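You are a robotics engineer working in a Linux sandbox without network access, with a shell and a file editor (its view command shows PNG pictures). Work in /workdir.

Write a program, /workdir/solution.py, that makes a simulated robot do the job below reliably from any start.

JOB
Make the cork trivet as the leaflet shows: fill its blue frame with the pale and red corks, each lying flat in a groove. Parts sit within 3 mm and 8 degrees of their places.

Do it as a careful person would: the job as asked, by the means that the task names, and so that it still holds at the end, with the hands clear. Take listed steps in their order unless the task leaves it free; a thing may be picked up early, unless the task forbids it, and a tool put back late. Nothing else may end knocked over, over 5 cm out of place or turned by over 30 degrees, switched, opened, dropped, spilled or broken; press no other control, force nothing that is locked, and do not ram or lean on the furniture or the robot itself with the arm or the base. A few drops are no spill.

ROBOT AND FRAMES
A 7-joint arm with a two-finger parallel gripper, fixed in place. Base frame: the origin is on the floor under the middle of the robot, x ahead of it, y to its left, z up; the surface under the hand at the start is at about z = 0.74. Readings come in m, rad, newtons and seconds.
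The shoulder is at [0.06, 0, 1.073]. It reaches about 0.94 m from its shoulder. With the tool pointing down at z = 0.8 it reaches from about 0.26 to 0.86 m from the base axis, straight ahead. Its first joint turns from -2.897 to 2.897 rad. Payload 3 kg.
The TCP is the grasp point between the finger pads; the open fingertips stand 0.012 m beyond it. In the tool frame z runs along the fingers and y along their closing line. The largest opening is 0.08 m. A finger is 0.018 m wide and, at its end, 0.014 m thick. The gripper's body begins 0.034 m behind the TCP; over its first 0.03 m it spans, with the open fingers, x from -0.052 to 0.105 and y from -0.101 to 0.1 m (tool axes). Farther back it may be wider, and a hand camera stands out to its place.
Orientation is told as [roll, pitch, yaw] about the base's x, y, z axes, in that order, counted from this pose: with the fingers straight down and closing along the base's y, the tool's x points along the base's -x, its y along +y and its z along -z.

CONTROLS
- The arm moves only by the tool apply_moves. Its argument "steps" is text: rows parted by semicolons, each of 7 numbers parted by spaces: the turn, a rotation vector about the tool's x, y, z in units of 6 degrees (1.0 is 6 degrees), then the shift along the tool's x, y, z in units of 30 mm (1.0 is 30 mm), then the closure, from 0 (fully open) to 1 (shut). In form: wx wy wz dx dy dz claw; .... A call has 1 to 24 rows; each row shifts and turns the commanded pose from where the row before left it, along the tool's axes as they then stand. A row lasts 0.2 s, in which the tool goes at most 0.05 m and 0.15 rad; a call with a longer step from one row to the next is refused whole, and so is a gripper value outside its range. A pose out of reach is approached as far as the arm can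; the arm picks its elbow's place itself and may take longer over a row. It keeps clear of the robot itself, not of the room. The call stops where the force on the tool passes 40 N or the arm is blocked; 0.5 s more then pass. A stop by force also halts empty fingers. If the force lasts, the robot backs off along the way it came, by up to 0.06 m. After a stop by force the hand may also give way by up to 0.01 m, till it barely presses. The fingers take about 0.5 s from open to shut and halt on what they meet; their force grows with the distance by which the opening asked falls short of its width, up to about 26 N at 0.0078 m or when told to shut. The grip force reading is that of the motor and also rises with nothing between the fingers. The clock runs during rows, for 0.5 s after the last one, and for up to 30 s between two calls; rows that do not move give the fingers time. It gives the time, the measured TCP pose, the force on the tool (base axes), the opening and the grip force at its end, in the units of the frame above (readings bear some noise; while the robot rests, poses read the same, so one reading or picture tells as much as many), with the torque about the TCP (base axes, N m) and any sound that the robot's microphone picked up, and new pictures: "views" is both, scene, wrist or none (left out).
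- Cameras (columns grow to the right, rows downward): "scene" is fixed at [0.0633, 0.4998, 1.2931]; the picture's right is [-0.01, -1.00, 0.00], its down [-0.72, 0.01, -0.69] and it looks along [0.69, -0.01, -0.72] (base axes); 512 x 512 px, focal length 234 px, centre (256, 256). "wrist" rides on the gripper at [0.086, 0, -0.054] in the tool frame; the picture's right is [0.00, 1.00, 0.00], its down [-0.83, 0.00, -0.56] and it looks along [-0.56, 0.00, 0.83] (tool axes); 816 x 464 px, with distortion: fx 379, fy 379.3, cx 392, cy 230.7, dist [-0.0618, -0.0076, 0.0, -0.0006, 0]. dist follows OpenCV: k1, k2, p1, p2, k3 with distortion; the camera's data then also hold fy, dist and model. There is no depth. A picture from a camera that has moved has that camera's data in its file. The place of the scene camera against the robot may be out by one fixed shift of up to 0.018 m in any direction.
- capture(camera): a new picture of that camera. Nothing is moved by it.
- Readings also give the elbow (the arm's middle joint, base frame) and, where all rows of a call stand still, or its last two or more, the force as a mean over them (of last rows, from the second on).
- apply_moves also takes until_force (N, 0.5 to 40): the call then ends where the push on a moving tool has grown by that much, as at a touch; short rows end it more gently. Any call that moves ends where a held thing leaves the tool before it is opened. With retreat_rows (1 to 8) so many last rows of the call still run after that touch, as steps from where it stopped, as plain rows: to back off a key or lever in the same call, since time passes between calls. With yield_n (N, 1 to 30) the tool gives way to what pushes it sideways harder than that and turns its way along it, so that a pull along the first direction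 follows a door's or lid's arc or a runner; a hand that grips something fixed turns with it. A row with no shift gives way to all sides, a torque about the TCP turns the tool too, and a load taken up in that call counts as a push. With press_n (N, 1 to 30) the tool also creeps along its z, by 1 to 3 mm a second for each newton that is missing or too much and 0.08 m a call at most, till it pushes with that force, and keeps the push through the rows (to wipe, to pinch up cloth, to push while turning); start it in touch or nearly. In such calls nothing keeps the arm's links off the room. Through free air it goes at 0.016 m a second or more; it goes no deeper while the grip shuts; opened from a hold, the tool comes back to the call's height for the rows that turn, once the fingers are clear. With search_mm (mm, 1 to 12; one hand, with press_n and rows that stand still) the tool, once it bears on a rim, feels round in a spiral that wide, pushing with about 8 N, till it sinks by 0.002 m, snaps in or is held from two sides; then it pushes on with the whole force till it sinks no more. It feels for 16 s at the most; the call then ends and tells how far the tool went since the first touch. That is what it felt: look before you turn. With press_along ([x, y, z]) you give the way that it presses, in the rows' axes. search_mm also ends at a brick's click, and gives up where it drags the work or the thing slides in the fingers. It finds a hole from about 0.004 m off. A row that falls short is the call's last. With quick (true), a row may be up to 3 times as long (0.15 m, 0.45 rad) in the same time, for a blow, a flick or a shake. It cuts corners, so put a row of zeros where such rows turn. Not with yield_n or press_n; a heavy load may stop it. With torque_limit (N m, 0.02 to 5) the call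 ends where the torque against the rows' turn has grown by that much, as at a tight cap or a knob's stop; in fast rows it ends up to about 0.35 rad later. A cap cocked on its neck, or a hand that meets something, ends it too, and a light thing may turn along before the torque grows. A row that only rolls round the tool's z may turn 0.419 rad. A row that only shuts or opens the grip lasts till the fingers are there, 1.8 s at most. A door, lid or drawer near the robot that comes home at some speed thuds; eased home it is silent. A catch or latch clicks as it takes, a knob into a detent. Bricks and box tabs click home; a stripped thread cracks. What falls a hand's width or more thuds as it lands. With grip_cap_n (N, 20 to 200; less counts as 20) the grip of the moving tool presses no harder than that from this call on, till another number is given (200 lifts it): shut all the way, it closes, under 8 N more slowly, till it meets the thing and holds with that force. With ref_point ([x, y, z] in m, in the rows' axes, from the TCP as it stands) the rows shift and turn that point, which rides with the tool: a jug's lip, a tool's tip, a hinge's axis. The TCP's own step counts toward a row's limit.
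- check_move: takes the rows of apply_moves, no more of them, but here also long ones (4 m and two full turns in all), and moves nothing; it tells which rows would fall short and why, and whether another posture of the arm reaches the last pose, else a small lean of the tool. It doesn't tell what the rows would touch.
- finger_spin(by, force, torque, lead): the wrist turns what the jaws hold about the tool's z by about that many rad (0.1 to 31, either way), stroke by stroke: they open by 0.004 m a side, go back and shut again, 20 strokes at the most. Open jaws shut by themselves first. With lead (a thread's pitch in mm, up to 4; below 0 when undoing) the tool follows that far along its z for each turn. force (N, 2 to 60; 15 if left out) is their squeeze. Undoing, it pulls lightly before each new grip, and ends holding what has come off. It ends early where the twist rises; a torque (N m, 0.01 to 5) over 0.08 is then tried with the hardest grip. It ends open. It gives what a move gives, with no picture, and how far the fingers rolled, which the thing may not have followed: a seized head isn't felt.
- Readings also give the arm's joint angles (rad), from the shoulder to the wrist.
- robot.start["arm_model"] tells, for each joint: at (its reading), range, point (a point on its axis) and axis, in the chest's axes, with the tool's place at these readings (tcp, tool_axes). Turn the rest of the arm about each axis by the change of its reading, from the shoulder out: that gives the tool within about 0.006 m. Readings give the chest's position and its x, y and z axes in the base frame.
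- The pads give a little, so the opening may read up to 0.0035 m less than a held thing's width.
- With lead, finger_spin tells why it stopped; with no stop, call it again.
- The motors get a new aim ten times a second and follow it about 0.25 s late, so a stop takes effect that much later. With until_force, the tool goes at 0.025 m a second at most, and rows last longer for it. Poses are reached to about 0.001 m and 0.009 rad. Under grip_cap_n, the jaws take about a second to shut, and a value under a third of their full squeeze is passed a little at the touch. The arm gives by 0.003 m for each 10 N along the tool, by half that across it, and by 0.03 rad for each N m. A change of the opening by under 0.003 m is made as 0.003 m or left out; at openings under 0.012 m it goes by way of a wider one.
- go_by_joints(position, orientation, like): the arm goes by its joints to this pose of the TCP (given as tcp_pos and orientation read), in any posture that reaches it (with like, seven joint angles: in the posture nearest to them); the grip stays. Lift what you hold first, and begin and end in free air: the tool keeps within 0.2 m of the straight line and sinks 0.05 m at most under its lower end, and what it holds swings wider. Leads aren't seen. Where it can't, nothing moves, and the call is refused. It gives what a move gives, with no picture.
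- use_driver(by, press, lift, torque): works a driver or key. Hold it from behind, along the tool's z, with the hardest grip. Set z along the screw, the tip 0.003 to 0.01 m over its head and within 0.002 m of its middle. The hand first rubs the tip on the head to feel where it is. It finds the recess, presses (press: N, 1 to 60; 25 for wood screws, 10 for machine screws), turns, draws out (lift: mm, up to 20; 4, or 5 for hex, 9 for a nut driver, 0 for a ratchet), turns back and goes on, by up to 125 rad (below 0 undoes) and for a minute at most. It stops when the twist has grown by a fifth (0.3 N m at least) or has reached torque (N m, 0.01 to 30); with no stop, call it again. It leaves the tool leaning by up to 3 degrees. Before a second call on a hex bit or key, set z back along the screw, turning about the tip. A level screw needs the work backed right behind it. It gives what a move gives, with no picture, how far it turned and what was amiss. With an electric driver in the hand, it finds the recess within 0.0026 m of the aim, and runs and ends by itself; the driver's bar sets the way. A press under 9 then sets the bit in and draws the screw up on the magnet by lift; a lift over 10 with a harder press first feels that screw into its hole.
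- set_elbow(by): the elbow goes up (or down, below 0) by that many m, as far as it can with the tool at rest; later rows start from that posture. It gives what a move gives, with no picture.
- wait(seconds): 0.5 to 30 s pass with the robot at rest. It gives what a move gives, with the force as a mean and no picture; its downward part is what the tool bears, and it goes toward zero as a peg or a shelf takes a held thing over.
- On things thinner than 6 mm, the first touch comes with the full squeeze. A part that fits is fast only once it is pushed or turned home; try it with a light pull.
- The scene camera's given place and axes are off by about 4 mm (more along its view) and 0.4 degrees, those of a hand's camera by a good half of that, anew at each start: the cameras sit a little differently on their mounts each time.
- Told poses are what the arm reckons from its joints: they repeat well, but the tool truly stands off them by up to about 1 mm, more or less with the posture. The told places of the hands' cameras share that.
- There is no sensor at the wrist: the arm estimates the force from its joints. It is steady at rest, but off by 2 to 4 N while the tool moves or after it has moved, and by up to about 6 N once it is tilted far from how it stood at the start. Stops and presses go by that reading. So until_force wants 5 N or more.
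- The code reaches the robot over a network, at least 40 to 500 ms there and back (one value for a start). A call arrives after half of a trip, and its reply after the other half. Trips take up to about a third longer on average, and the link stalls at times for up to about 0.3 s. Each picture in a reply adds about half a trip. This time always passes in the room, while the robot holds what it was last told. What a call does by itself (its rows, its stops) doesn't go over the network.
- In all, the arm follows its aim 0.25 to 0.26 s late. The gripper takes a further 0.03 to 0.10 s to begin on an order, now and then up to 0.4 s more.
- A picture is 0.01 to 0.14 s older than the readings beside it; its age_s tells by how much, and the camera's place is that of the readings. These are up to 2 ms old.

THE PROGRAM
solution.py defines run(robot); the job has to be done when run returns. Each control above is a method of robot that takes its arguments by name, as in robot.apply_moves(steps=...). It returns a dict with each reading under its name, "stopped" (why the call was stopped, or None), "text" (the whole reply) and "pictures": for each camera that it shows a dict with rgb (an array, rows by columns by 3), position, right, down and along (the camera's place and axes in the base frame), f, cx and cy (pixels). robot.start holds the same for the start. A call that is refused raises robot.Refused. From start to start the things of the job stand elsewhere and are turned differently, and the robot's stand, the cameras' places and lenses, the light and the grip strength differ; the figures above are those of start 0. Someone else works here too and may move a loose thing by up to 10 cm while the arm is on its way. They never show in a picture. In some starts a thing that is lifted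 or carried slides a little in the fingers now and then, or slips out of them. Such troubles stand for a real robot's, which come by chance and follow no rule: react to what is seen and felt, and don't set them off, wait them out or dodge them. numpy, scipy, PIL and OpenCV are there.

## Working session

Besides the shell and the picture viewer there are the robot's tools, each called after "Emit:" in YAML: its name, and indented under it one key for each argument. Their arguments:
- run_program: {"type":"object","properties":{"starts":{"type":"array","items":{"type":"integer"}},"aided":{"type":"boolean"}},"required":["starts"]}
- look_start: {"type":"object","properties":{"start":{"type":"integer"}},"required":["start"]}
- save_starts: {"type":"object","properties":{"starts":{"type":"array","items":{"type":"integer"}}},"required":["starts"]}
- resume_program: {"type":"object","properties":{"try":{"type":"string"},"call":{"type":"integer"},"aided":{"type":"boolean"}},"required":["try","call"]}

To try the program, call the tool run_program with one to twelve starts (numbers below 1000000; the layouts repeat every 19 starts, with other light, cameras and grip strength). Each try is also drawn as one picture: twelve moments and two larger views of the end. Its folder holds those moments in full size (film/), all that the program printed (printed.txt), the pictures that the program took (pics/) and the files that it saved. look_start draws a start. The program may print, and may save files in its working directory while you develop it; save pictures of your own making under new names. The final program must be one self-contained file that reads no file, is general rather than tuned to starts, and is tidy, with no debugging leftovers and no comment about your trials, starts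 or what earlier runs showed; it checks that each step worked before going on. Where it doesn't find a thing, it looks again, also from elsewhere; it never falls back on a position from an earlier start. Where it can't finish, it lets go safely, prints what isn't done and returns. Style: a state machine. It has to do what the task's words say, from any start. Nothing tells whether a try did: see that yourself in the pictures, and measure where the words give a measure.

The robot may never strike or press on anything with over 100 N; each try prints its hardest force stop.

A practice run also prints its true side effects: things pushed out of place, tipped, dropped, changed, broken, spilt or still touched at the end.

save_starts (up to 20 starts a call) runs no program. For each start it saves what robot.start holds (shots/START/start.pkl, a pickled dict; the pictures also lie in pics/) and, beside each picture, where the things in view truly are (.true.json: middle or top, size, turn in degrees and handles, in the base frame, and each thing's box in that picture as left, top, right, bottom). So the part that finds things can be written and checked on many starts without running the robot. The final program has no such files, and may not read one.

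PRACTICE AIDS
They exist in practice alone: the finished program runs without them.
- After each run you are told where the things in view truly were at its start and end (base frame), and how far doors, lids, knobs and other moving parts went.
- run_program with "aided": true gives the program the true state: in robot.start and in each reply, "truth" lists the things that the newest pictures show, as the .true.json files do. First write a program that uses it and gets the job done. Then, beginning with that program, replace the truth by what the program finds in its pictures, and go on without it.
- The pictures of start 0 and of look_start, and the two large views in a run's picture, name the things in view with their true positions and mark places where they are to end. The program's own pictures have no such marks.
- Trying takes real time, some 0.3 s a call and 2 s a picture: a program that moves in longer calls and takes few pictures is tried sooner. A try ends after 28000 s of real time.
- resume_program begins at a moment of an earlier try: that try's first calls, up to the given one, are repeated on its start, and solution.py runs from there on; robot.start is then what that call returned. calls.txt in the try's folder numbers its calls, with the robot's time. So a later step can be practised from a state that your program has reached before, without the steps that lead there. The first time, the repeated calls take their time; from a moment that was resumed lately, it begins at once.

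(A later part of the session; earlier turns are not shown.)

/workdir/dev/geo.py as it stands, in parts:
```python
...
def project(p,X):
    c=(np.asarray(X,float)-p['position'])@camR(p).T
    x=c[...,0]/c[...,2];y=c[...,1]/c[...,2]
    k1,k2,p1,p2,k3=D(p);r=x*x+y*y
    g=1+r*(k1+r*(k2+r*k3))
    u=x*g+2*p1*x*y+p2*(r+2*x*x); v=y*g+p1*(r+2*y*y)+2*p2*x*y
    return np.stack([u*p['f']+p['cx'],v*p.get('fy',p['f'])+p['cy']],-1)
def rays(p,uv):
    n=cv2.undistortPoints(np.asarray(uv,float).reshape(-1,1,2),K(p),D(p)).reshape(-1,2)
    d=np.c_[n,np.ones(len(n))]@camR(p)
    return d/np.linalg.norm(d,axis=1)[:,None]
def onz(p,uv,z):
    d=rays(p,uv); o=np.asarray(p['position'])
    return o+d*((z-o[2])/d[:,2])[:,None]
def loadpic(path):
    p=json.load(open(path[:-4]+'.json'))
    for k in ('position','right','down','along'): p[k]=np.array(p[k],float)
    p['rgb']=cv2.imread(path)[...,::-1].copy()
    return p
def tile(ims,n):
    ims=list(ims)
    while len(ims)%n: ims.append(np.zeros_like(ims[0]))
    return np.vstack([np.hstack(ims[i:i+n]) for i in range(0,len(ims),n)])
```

```bash
cd /workdir && cat > solution.py <<'EOF'
import numpy as np
from scipy.spatial.transform import Rotation as Rot
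R0=np.diag([-1.,1.,-1.])
def pose(r): return np.array(r['tcp_pos']), Rot.from_euler('xyz',r['orientation']).as_matrix()@R0
def rows(p,R,p1,R1,claw,step=0.04,turn=0.12):
    rv=Rot.from_matrix(R.T@R1).as_rotvec()
    n=int(max(1,np.ceil(np.linalg.norm(p1-p)/step),np.ceil(np.linalg.norm(rv)/turn)))
    out=[];Q=R
    for i in range(n):
        d=Q.T@(p1-p)/n
        out.append(' '.join(f'{v:.5f}' for v in [*(rv/n/np.radians(6)),*(d/0.03),claw]))
        Q=Q@Rot.from_rotvec(rv/n).as_matrix()
    return out
def run(robot):
    r=robot.start
    def go(p1,R1,claw=0,views='wrist'):
        nonlocal r
        p,R=pose(r)
        rs=rows(p,R,np.array(p1),R1,claw)
        r=robot.apply_moves(steps=';'.join(rs),views=views)
        p,R=pose(r)
        print('err',np.round(p-p1,4),np.round(Rot.from_matrix(R1.T@R).as_rotvec(),4),r['stopped'])
        print(r['text'])
    a=np.array([0.458,0.684,0.74]);b=np.array([0.77,0.396,0.74])
    u=(b-a)/np.linalg.norm(b-a); n=np.array([-u[1],u[0],0])
    lean=np.radians(20); up=np.cos(lean)*np.array([0,0,1])+np.sin(lean)*n
    nn=np.cos(lean)*n-np.sin(lean)*np.array([0,0,1])
    yaw=np.arctan2(n[1],n[0])
    R=Rot.from_euler('xyz',[0,-np.radians(30),yaw]).as_matrix()@R0
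    def look(s,t,d):
        along=R@np.array([-0.562,0,0.827])
        cam=a+u*s+up*t-along*d
        go(cam-R@np.array([0.086,0,-0.054]),R)
    look(0.21,0.15,0.30)
    for t in (0.2,0.12,0.06):
        for s in (0.09,0.21,0.33):
            look(s,t,0.19)
    print(robot.check_move(steps='0 0 0 0 0 -30 0')['text'])
    p,_=pose(r)
    R=Rot.from_euler('xyz',[0,0,yaw]).as_matrix()@R0
    go(np.array([0.52,0.44,0.90]),R)
    go(np.array([0.52,0.44,0.83]),R)
    go(np.array([0.52,0.44,0.83]),R,1.0)
    print(r.keys())
EOF
```

```text
(no output)
```

Emit:
run_program:
  starts: [0]
  aided: true

```text
start 0: the program ran to its end; ended at 25 s after 14 calls; force stops 0; side effects: none; picture: runs/002_start0/film.png
truly, at the start (base frame, m): trivet frame middle [0.52, 0.44, 0.75], turned -55.0 degrees; pale cork middle [0.697, 0.373, 0.751], turned 50.0 degrees; pale cork middle [0.579, 0.269, 0.751], turned 92.0 degrees; pale cork middle [0.399, 0.662, 0.751], turned -118.0 degrees; pale cork middle [0.633, 0.203, 0.751], turned -106.0 degrees; pale cork middle [0.468, 0.587, 0.751], turned -153.0 degrees; pale cork middle [0.686, 0.292, 0.751], turned 38.0 degrees; pale cork middle [0.849, 0.322, 0.751], turned 21.0 degrees; pale cork middle [0.734, 0.153, 0.751], turned -107.0 degrees; pale cork middle [0.762, 0.21, 0.751], turned 4.0 degrees; pale cork middle [0.347, 0.637, 0.751], turned -143.0 degrees; red cork middle [0.28, 0.676, 0.751], turned 76.0 degrees; red cork middle [0.346, 0.501, 0.751], turned -127.0 degrees; red cork middle [0.64, 0.36, 0.751], turned 72.0 degrees; red cork middle [0.4, 0.545, 0.751], turned 4.0 degrees; red cork middle [0.403, 0.744, 0.751], turned 3.0 degrees
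truly, at the end (base frame, m): trivet frame middle [0.52, 0.44, 0.75], turned -55.0 degrees; pale cork middle [0.697, 0.373, 0.751], turned 50.0 degrees; pale cork middle [0.579, 0.269, 0.751], turned 92.0 degrees; pale cork middle [0.399, 0.662, 0.751], turned -118.0 degrees; pale cork middle [0.633, 0.203, 0.751], turned -106.0 degrees; pale cork middle [0.468, 0.587, 0.751], turned -153.0 degrees; pale cork middle [0.686, 0.292, 0.751], turned 38.0 degrees; pale cork middle [0.849, 0.322, 0.751], turned 21.0 degrees; pale cork middle [0.734, 0.153, 0.751], turned -107.0 degrees; pale cork middle [0.762, 0.21, 0.751], turned 4.0 degrees; pale cork middle [0.347, 0.637, 0.751], turned -143.0 degrees; red cork middle [0.28, 0.676, 0.751], turned 76.0 degrees; red cork middle [0.346, 0.501, 0.751], turned -127.0 degrees; red cork middle [0.64, 0.36, 0.751], turned 72.0 degrees; red cork middle [0.4, 0.545, 0.751], turned 4.0 degrees; red cork middle [0.403, 0.744, 0.751], turned 3.0 degrees
], [0.0, 1.0, -0.0001], [0.0, 0.0001, 1.0]]
err [-0.0005 -0.0008  0.0012] [-0.0008 -0.0004 -0.0049] None
time_s: 19.6
tcp_pos: [0.6667, 0.4233, 0.8765]
orientation: [-0.002, -0.524, 0.831]
ft_force: [0.1, -1.4, 1.6]
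ft_torque: [-0.02, 0.08, -0.02]
finger_gap: 0.08
grasp_force: 0.1
joint angles: [0.379, 0.695, 0.241, 1.806, -0.033, 0.15, -0.272]
elbow: [0.2981, 0.1161, 1.2651]
joints allow a turn about the tool's z of: [3.142, -4.014]
chest position: [-0.0002, -0.0001, 1.073]
chest axes: [[1.0, 0.0, 0.0001], [0.0, 1.0, 0.0], [-0.0001, 0.0, 1.0]]
would fall short: row 1 (row 1: the arm is stretched; short by 0.024 m and 0.0 rad; no clear posture reaches the last pose from here; it does with the tool turned by [0.384, -0.349, 0.0] rad about the base axes)
err [ 0.0006  0.0004 -0.0006] [0.005  0.002  0.0084] None
time_s: 21.7
tcp_pos: [0.5206, 0.4404, 0.8994]
orientation: [-0.005, 0.002, 0.817]
ft_force: [0.5, -0.2, -0.1]
ft_torque: [0.02, 0.15, -0.01]
finger_gap: 0.08
grasp_force: 0.1
joint angles: [0.667, 0.476, 0.105, 1.871, -0.075, 0.799, -0.005]
elbow: [0.2262, 0.142, 1.3159]
joints allow a turn about the tool's z of: [2.618, -4.189]
chest position: [-0.0002, -0.0001, 1.073]
chest axes: [[1.0, 0.0001, 0.0], [-0.0001, 1.0, 0.0], [0.0, 0.0, 1.0]]
err [-0.0003  0.0008 -0.0003] [-0.002  -0.      0.0004] None
time_s: 23.6
tcp_pos: [0.5197, 0.4408, 0.8297]
orientation: [0.002, 0.0, 0.825]
ft_force: [0.3, -0.5, 0.7]
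ft_torque: [0.02, 0.0, 0.02]
finger_gap: 0.08
grasp_force: 0.1
joint angles: [0.667, 0.602, 0.101, 1.874, -0.091, 0.668, -0.003]
elbow: [0.2491, 0.1591, 1.2869]
joints allow a turn about the tool's z of: [2.618, -4.189]
chest position: [-0.0001, -0.0001, 1.073]
chest axes: [[1.0, 0.0, 0.0], [0.0, 1.0, 0.0], [0.0, 0.0, 1.0]]
err [-0.0006  0.0001  0.0006] [-0.002  -0.      0.0004] None
time_s: 25.1
tcp_pos: [0.5194, 0.4401, 0.8306]
orientation: [0.002, 0.0, 0.825]
ft_force: [-0.1, -0.9, 0.6]
ft_torque: [0.1, -0.01, -0.06]
finger_gap: 0.0
grasp_force: 20.0
joint angles: [0.665, 0.599, 0.103, 1.876, -0.091, 0.67, -0.003]
elbow: [0.2479, 0.1589, 1.2881]
joints allow a turn about the tool's z of: [2.618, -4.189]
chest position: [-0.0001, -0.0001, 1.073]
chest axes: [[1.0, 0.0, 0.0], [0.0, 1.0, 0.0], [0.0, 0.0, 1.0]]
dict_keys(['stopped', 'text', 'time_s', 'tcp_pos', 'orientation', 'ft_force', 'ft_torque', 'finger_gap', 'grasp_force', 'joint angles', 'elbow', "joints allow a turn about the tool's z of", 'chest position', 'chest axes', 'truth', 'pictures'])
```

```bash
cd /workdir && ls runs/002_start0 runs/002_start0/pics runs/002_start0/film; grep err runs/002_start0/printed.txt; head -c 1500 runs/002_start0/calls.txt
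```

```text
runs/002_start0:
calls.txt
film
film.png
pics
printed.txt
solution.py

runs/002_start0/film:
00_0s.png
01_0s.png
02_6s.png
03_6s.png
04_12s.png
05_12s.png
06_18s.png
07_18s.png
08_24s.png
09_24s.png
10_25s.png
11_25s.png

runs/002_start0/pics:
000_scene.json
000_scene.png
000_wrist.json
000_wrist.png
001_wrist.json
001_wrist.png
002_wrist.json
002_wrist.png
003_wrist.json
003_wrist.png
005_wrist.json
005_wrist.png
006_wrist.json
006_wrist.png
007_wrist.json
007_wrist.png
009_wrist.json
009_wrist.png
010_wrist.json
010_wrist.png
011_wrist.json
011_wrist.png
013_wrist.json
013_wrist.png
015_wrist.json
015_wrist.png
016_wrist.json
016_wrist.png
018_wrist.json
018_wrist.png
err [0.0005 0.0003 0.0016] [ 0.0012 -0.0014 -0.0014] None
err [-0.0002 -0.     -0.0009] [0.0027 0.0016 0.0012] None
err [ 0.0005  0.0002 -0.0014] [-0.0023  0.0006 -0.0005] None
err [-0.0008  0.0008 -0.0005] [-0.0013  0.0006  0.0012] None
err [ 0.0009 -0.0007  0.0012] [ 0.0017 -0.0024  0.0029] None
err [ 0.0002  0.0005 -0.0008] [ 0.0002  0.0056 -0.0031] None
err [-0.001   0.0004  0.0001] [-0.0033 -0.0014 -0.0023] None
err [ 0.0021 -0.0003 -0.    ] [ 0.0012 -0.0014  0.0072] None
err [-0.0002  0.0009  0.0002] [-0.0048 -0.0004 -0.0049] None
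err [-0.0005 -0.0008  0.0012] [-0.0008 -0.0004 -0.0049] None
err [ 0.0006  0.0004 -0.0006] [0.005  0.002  0.0084] None
err [-0.0003  0.0008 -0.0003] [-0.002  -0.      0.0004] None
err [-0.0006  0.0001  0.0006] [-0.002  -0.      0.0004] None
1 2.5 s apply_moves
2 4.2 s apply_moves
3 5.9 s apply_moves
4 8.2 s apply_moves
5 10.4 s apply_moves
6 12.0 s apply_moves
7 13.7 s apply_moves
8 16.6 s apply_moves
9 18.0 s apply_moves
10 19.6 s apply_moves
11 19.9 s check_move
12 21.7 s apply_moves
13 23.6 s apply_moves
14 25.1 s apply_moves
```

```bash
cd /workdir && python3 -c "
import sys,glob; sys.path.insert(0,'dev')
from geo import *
f=sorted(glob.glob('runs/002_start0/pics/*wrist.png'))
im=[cv2.imread(x)[::-1,::-1] for x in f]
cv2.imwrite('my/leaf1.png',cv2.resize(im[1],None,fx=2,fy=2,interpolation=cv2.INTER_CUBIC))
cv2.imwrite('my/leaf2.png',tile(im[2:8],2))
cv2.imwrite('my/leaf3.png',tile(im[8:14],2))
"
```

```text
(no output)
```

View /workdir/my/leaf1.png

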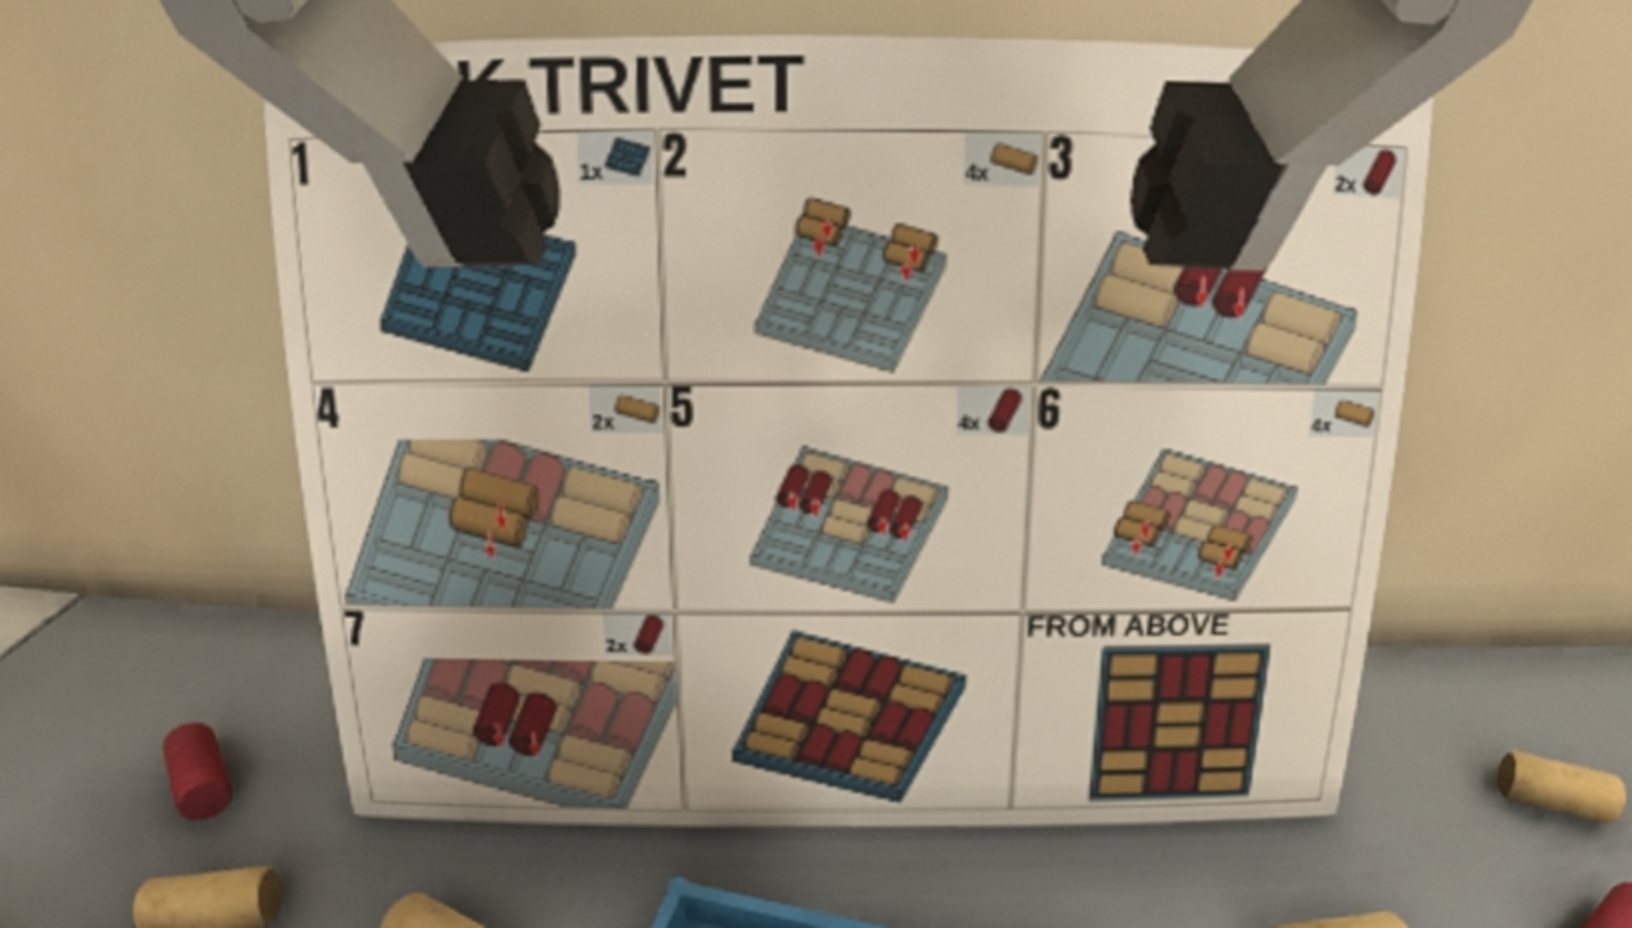

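View /workdir/my/leaf2.png

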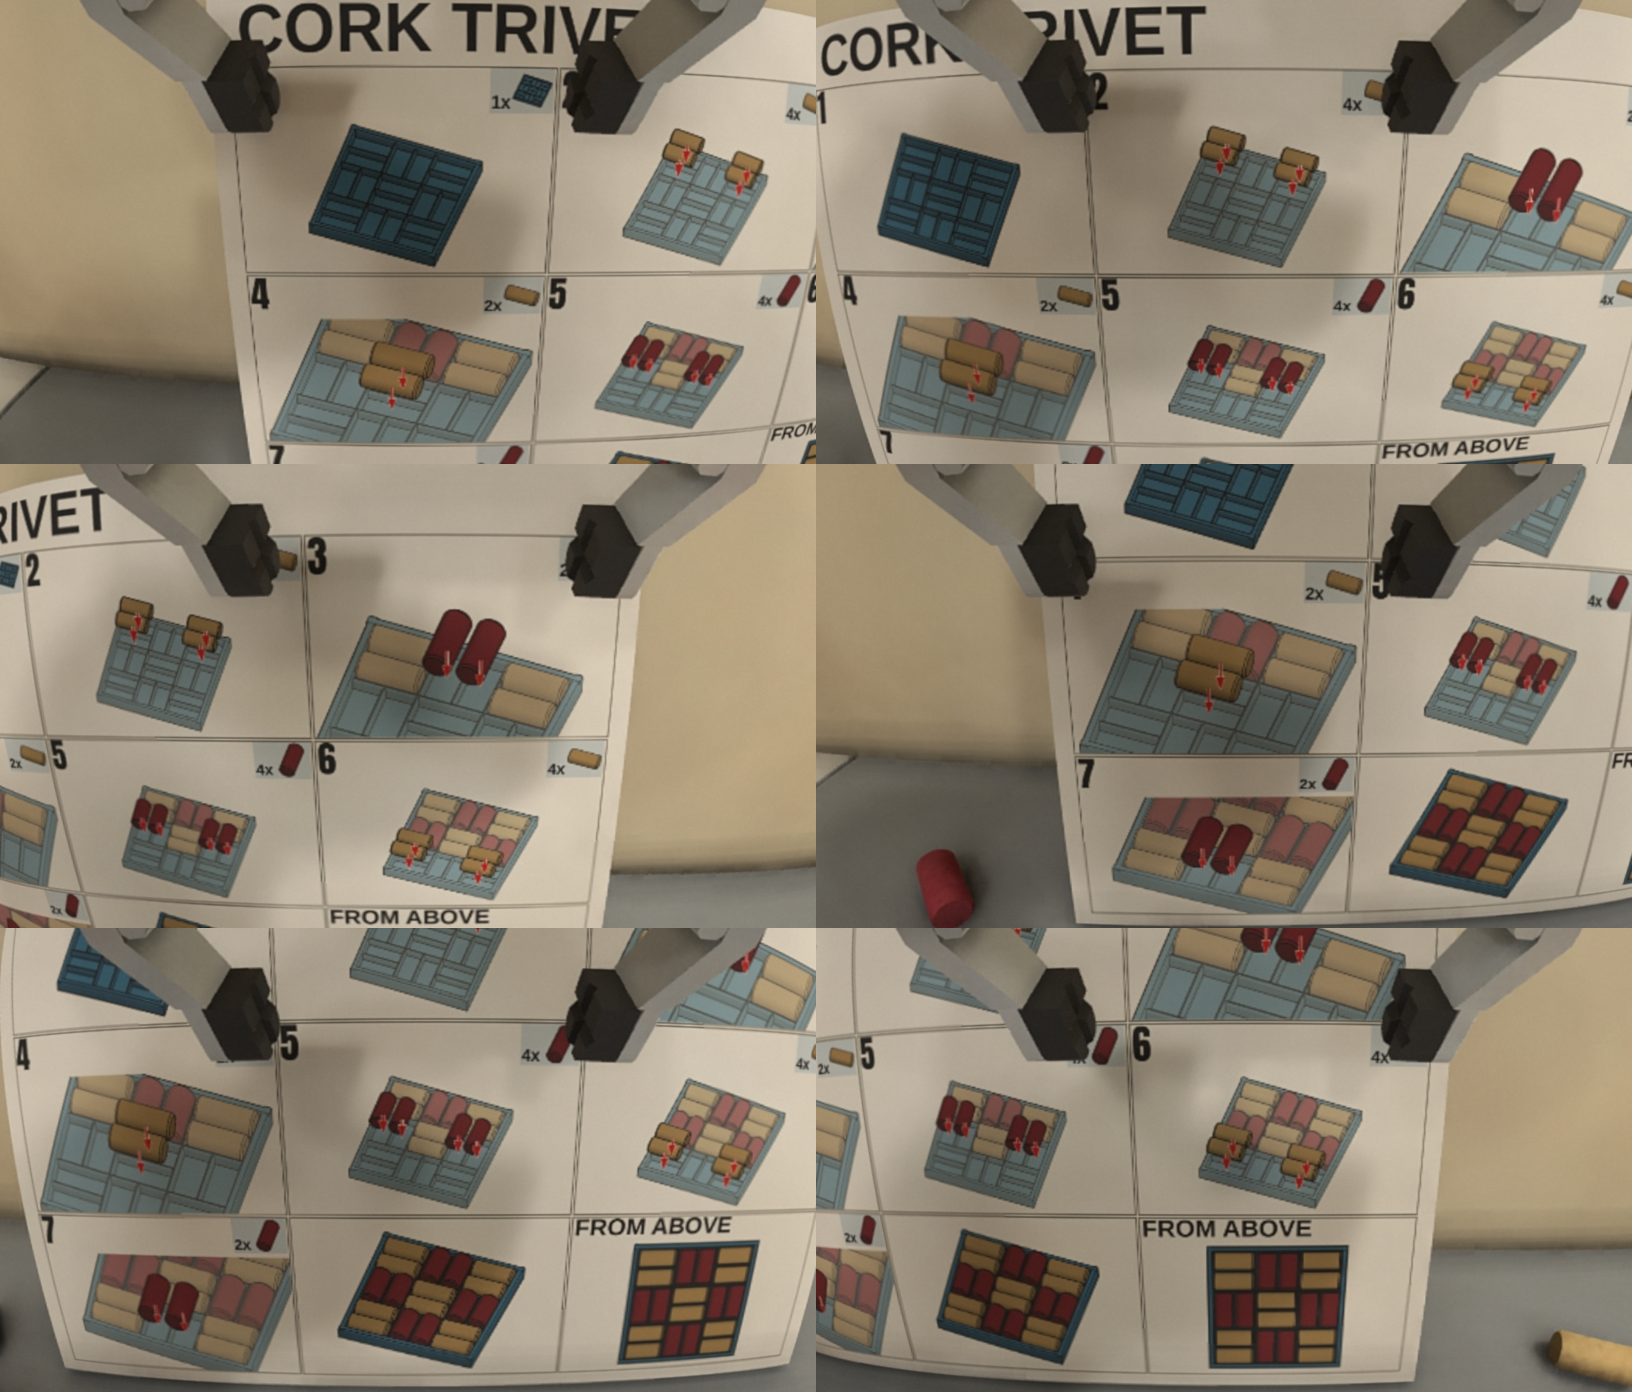

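View /workdir/my/leaf3.png

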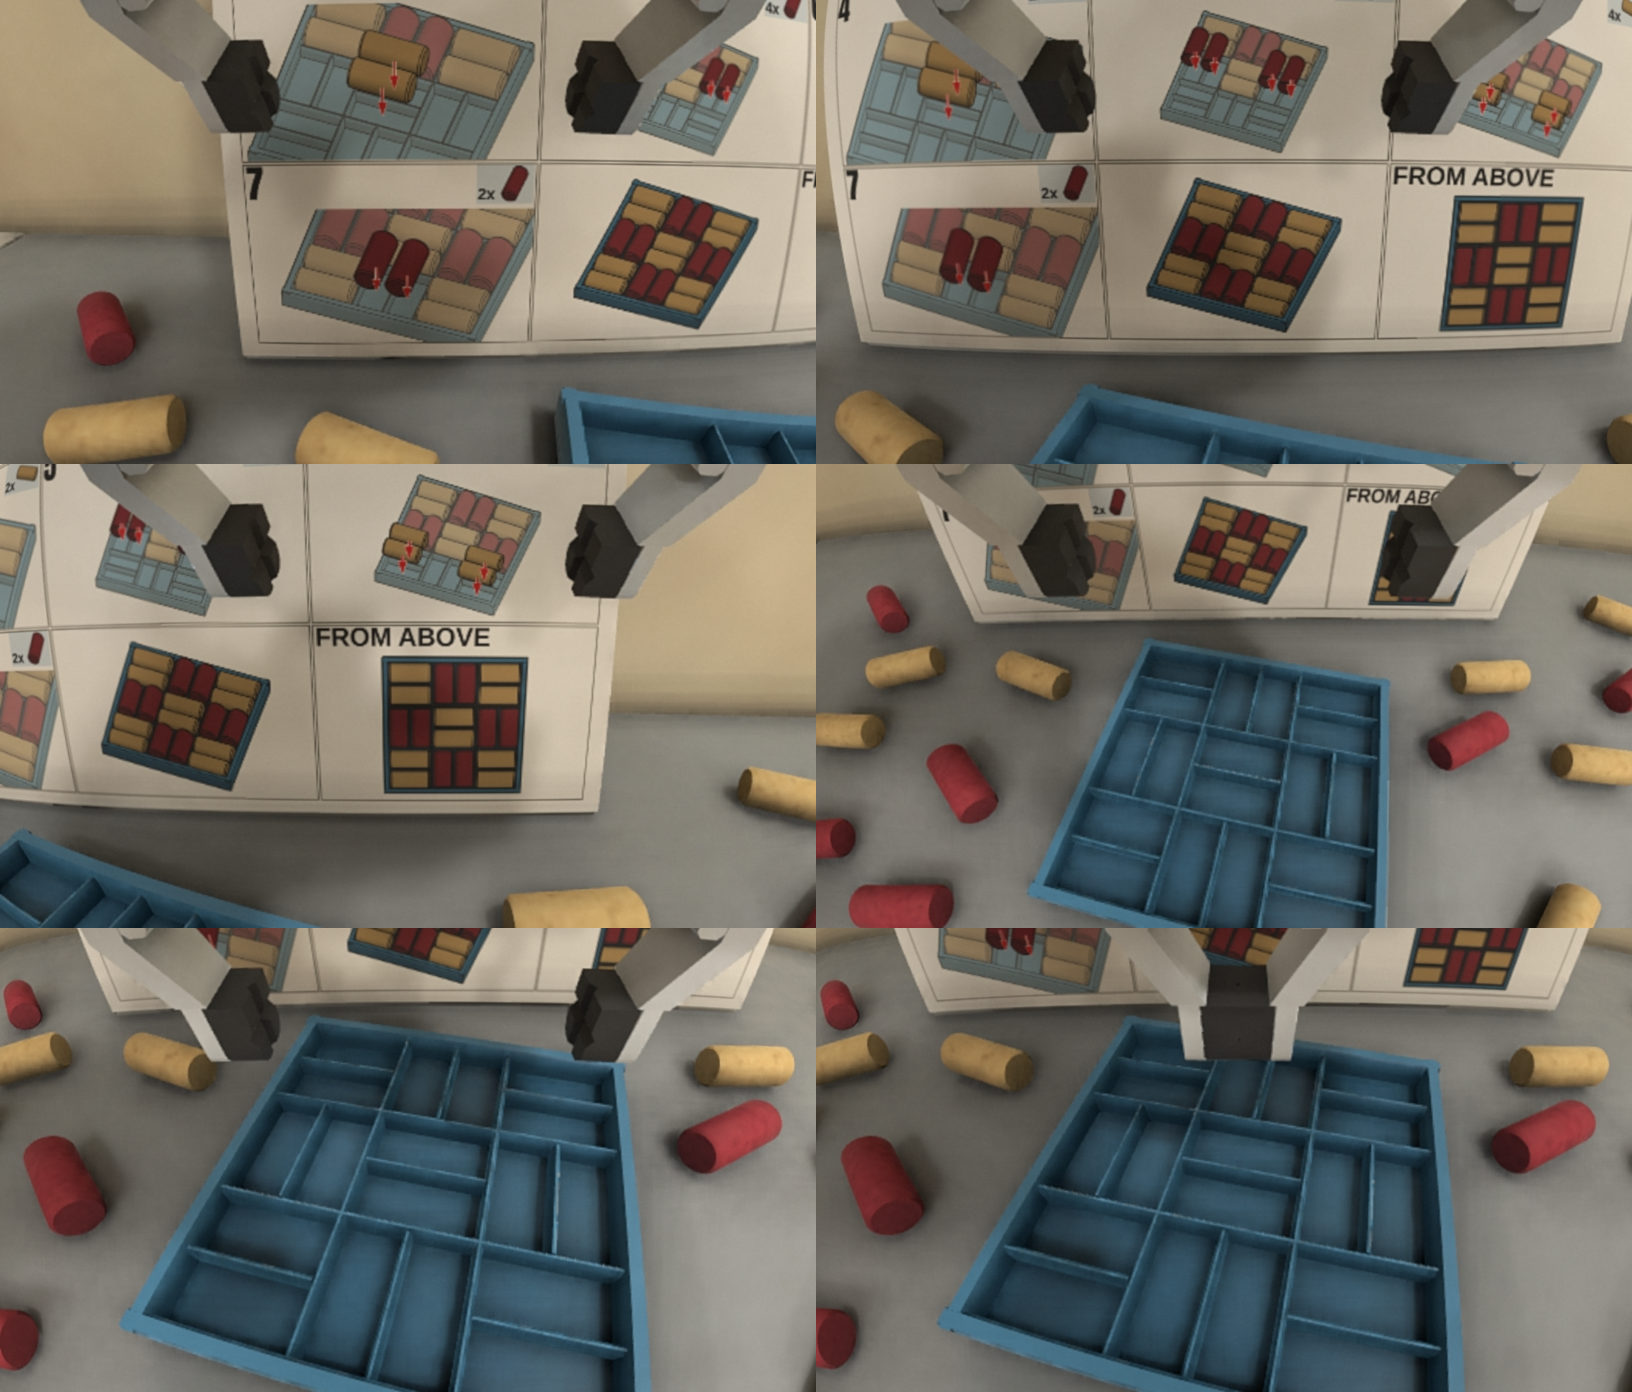

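```bash
cd /workdir && python3 -c "
import sys,glob; sys.path.insert(0,'dev')
from geo import *
a=cv2.imread('runs/002_start0/film/11_25s.png');print(a.shape)
print(cv2.imread('runs/002_start0/film.png').shape)
a=cv2.imread('runs/002_start0/pics/016_wrist.png')[::-1,::-1];b=cv2.imread('runs/002_start0/pics/018_wrist.png')[::-1,::-1]
g=lambda x:(255*(x/255.)**0.55).astype('uint8')
cv2.imwrite('my/fing.png',np.hstack([cv2.resize(g(a[0:160,150:310]),None,fx=4,fy=4,interpolation=cv2.INTER_CUBIC),cv2.resize(g(b[0:160,345:505]),None,fx=4,fy=4,interpolation=cv2.INTER_CUBIC)]))
"
```

```text
(400, 640, 3)
(1000, 1280, 3)
```

View /workdir/runs/002_start0/film.png

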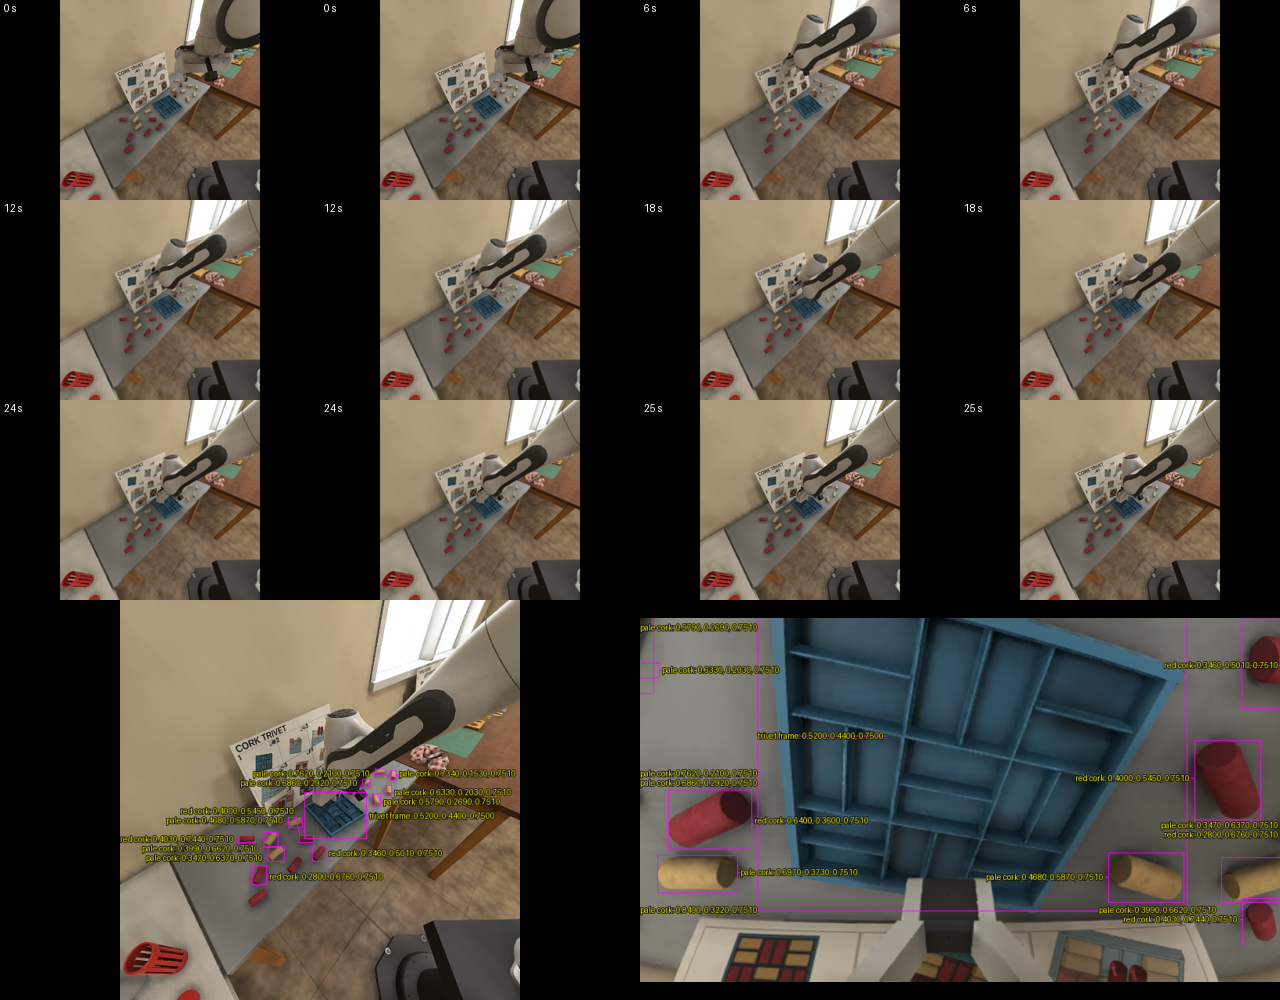

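View /workdir/my/fing.png

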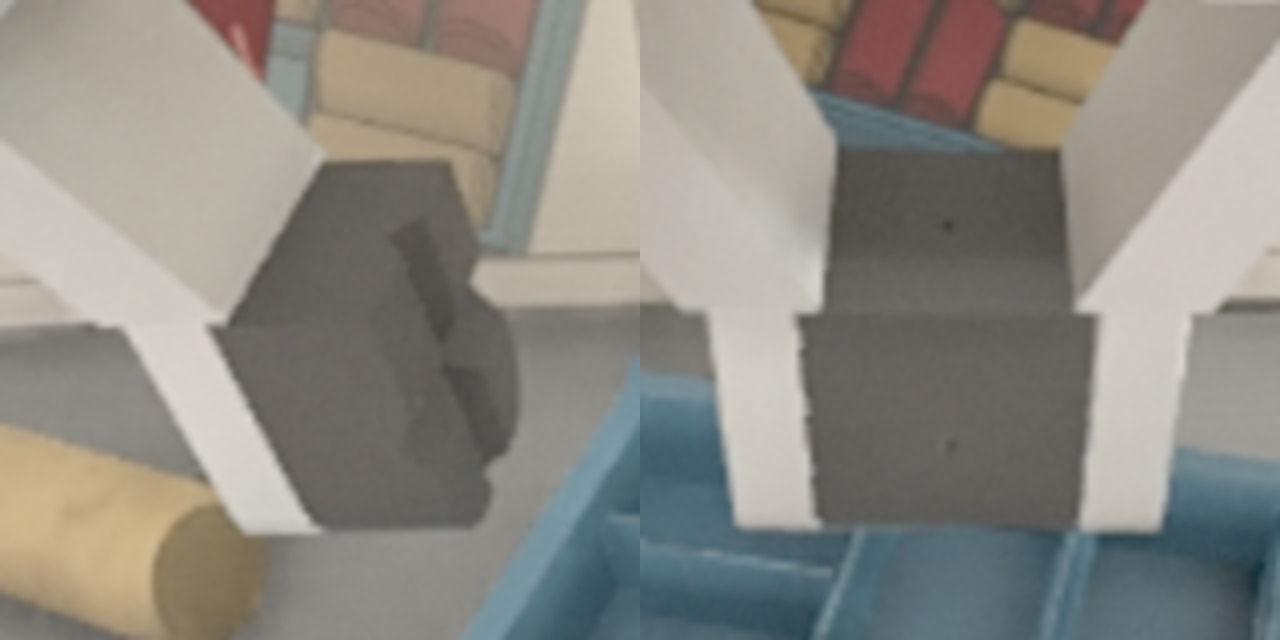

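```bash
cd /workdir && python3 -c "
import sys,glob; sys.path.insert(0,'dev')
from geo import *
def ortho(p,c,yaw,z,half,res):
    n=int(2*half/res); g=(np.arange(n)+.5)*res-half
    X,Y=np.meshgrid(g,-g); cs,sn=np.cos(yaw),np.sin(yaw)
    P=np.stack([c[0]+cs*X-sn*Y,c[1]+sn*X+cs*Y,np.full_like(X,z)],-1)
    uv=project(p,P).astype('f4')
    return cv2.remap(p['rgb'][...,::-1].copy(),uv[...,0],uv[...,1],cv2.INTER_CUBIC)
g=lambda x:(255*(x/255.)**0.7).astype('uint8')
ims=[]
for f in ('015','016'):
  p=loadpic(f'runs/002_start0/pics/{f}_wrist.png')
  for z in (0.76,0.752):
    o=g(ortho(p,(0.52,0.44),np.radians(-55),z,0.1,0.00025))
    for k in range(0,801,40):
        cv2.line(o,(k,0),(k,8),(0,255,255));cv2.line(o,(0,k),(8,k),(0,255,255))
    ims.append(o)
cv2.imwrite('my/o.png',tile(ims,2))
"
```

```text
(no output)
```

View /workdir/my/o.png

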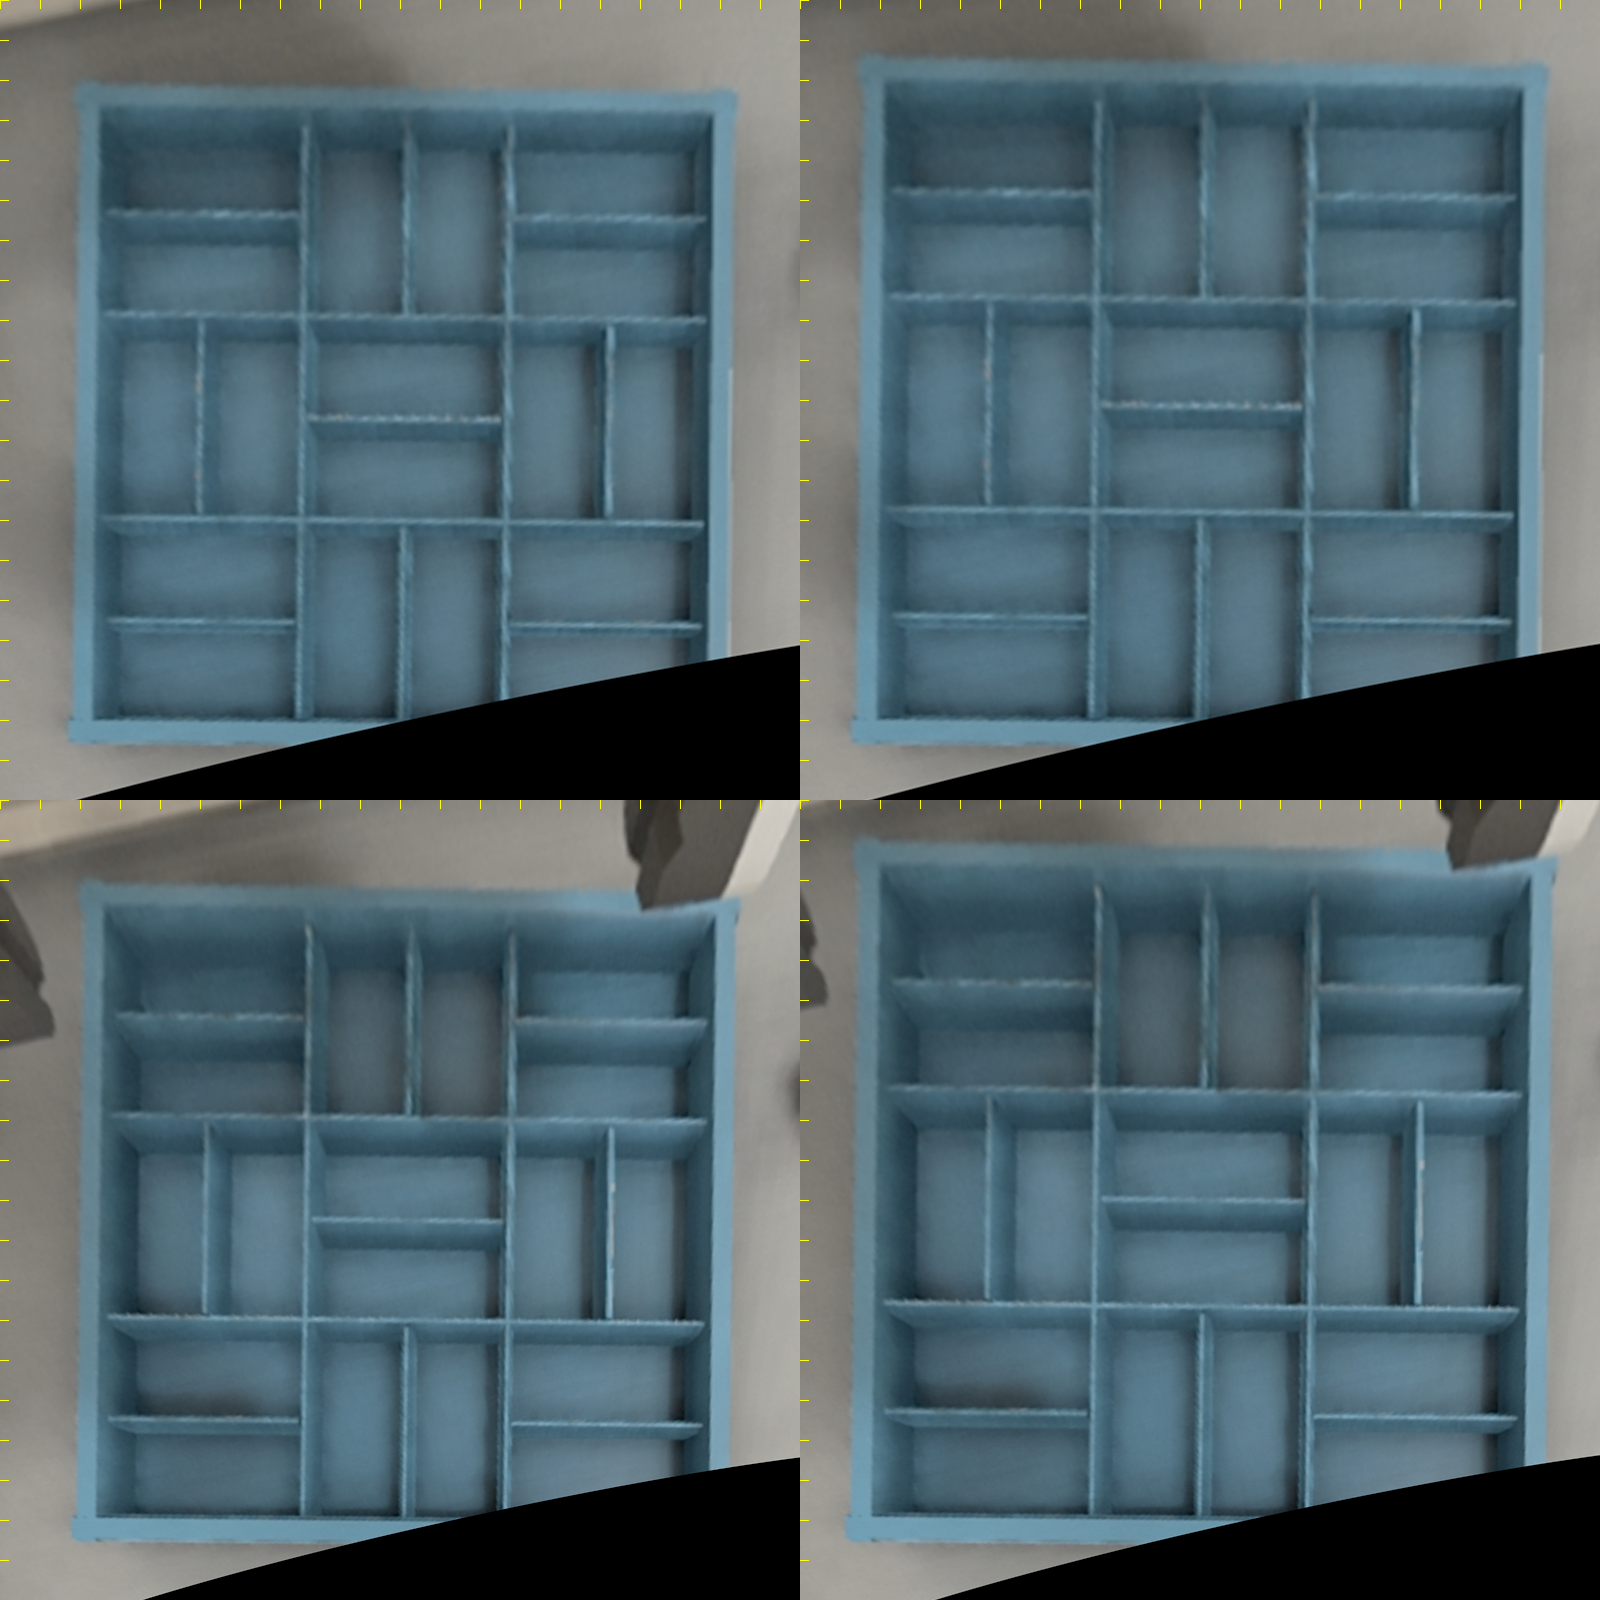

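```bash
cd /workdir && cat > dev/leaf.py <<'EOF'
import sys,glob; sys.path.insert(0,'/workdir/dev')
from geo import *
f=sorted(glob.glob('runs/002_start0/pics/*wrist.png'))
P=[loadpic(x) for x in f]
sift=cv2.SIFT_create()
F=[sift.detectAndCompute(cv2.cvtColor(p['rgb'],cv2.COLOR_RGB2GRAY),None) for p in P]
pts=[]
for i,j in [(1,3),(2,3),(3,4),(5,6),(6,7),(8,9),(9,10),(1,9),(3,9)]:
    m=cv2.BFMatcher().knnMatch(F[i][1],F[j][1],k=2)
    m=[a for a,b in m if a.distance<0.7*b.distance]
    a=rays(P[i],[F[i][0][x.queryIdx].pt for x in m]);b=rays(P[j],[F[j][0][x.trainIdx].pt for x in m])
    for u,v in zip(a,b):
        t,*_=np.linalg.lstsq(np.c_[u,-v],P[j]['position']-P[i]['position'],rcond=None)
        A=P[i]['position']+t[0]*u;B=P[j]['position']+t[1]*v
        if np.linalg.norm(A-B)<0.001 and 0.1<t[0]<0.5: pts.append((A+B)/2)
pts=np.array(pts);k=pts[:,2]>0.77
for it in range(10):
    c=pts[k].mean(0);n=np.linalg.svd(pts[k]-c)[2][2];e=(pts-c)@n;k=abs(e)<max(0.002,2*e[k].std())
print(len(pts),k.sum(),c,n,e[k].std(),np.degrees(np.arcsin(n[2])),np.degrees(np.arctan2(n[1],n[0])))
def hit(p,uv):
    uv=np.array([815,463])-np.array(uv)
    d=rays(p,uv);return p['position']+d*(((c-p['position'])@n)/(d@n))[:,None]
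C=hit(P[1],[[355/2,815/2],[1337/2,814/2],[1433/2,20/2],[263/2,50/2],[830/2,37/2]]);print(C,np.linalg.norm(C[0]-C[1]))
print(hit(P[8],[[243,356]]),hit(P[10],[[598,812-464]]))
# wall foot
p=P[1];W=onz(p,np.array([815,463])-np.array([[100/2,598/2],[300/2,608/2],[1400/2,648/2],[1620/2,648/2]]),0.74);print(W)
h=n[:2]/np.linalg.norm(n[:2]);print((W[:,:2]-C[0,:2])@h,(C[:,:2]-C[0,:2])@h,(np.array([.52,.44])-C[0,:2])@h)
print((onz(P[0],[[174,331],[503,0]],.74)[:,:2]-C[0,:2])@h)
EOF
python3 dev/leaf.py
cat > solution.py <<'EOF'
import numpy as np
from scipy.spatial.transform import Rotation as Rot
R0=np.diag([-1.,1.,-1.])
def pose(r): return np.array(r['tcp_pos']), Rot.from_euler('xyz',r['orientation']).as_matrix()@R0
def rows(p,R,p1,R1,claw,step=0.04,turn=0.12):
    rv=Rot.from_matrix(R.T@R1).as_rotvec()
    n=int(max(1,np.ceil(np.linalg.norm(p1-p)/step),np.ceil(np.linalg.norm(rv)/turn)))
    out=[];Q=R
    for i in range(n):
        d=Q.T@(p1-p)/n
        out.append(' '.join(f'{v:.5f}' for v in [*(rv/n/np.radians(6)),*(d/0.03),claw]))
        Q=Q@Rot.from_rotvec(rv/n).as_matrix()
    return out
def run(robot):
    import pickle
    r=robot.start
    log=[r]
    def go(p1,R1,claw=0,views='wrist'):
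        nonlocal r
        p,R=pose(r)
        rs=rows(p,R,np.array(p1),R1,claw)
        r=robot.apply_moves(steps=';'.join(rs+['0 0 0 0 0 0 %f'%claw]*2),views=views)
        log.append(r)
        p,R=pose(r)
        print('err',np.round(p-p1,4),np.round(Rot.from_matrix(R1.T@R).as_rotvec(),4),r['stopped'])
    fr=[t for t in r['truth'] if 'frame' in t['name']][0]
    c=np.array(fr['centre'])
    a=np.arctan2(c[1],c[0])
    def look(yaw,pitch,h,back):
        R=Rot.from_euler('xyz',[0,np.radians(pitch),a+np.radians(yaw)]).as_matrix()@R0
        f=np.array([np.cos(a+np.radians(yaw)),np.sin(a+np.radians(yaw)),0])
        cam=c+np.array([0,0,h])-back*f
        go(cam-R@np.array([0.086,0,-0.054]),R)
    look(0,0,0.35,0.15)
    look(0,0,0.25,0.12)
    look(0,0,0.18,0.09)
    look(0,25,0.22,0.0)
    look(-60,0,0.22,0.10)
    look(0,-15,0.18,0.18)
    look(60,0,0.22,0.10)
    look(90,0,0.28,0.10)
    look(0,0,0.25,0.12)
    pickle.dump(log,open('log.pkl','wb'))
EOF
```

```text
745 562 [0.65479356 0.53932854 0.87046971] [-0.65166996 -0.71289274  0.25905636] 0.0013235992522806837 15.014077421592052 -132.43107756426085
[[0.45498933 0.67656471 0.74550944]
 [0.76291774 0.39498967 0.74525812]
 [0.81764621 0.45466668 1.04715462]
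 [0.50803548 0.73377214 1.03637799]
 [0.6567662  0.5968551  1.03373832]] 0.4172582774840955
[[0.45364717 0.67656507 0.74213417]] [[0.76329209 0.39420103 0.74402958]]
[[0.35824328 0.97525504 0.74      ]
 [0.4649513  0.87275484 0.74      ]
 [0.91771197 0.40683498 0.74      ]
 [1.01610496 0.30420702 0.74      ]]
[-0.15518537 -0.15152724 -0.1131156  -0.10375301] [ 0.00000000e+00  6.74078327e-05 -8.09050209e-02 -7.80145932e-02
 -7.73066016e-02] 0.13074303953396377
[0.28936742 0.26079405]
```

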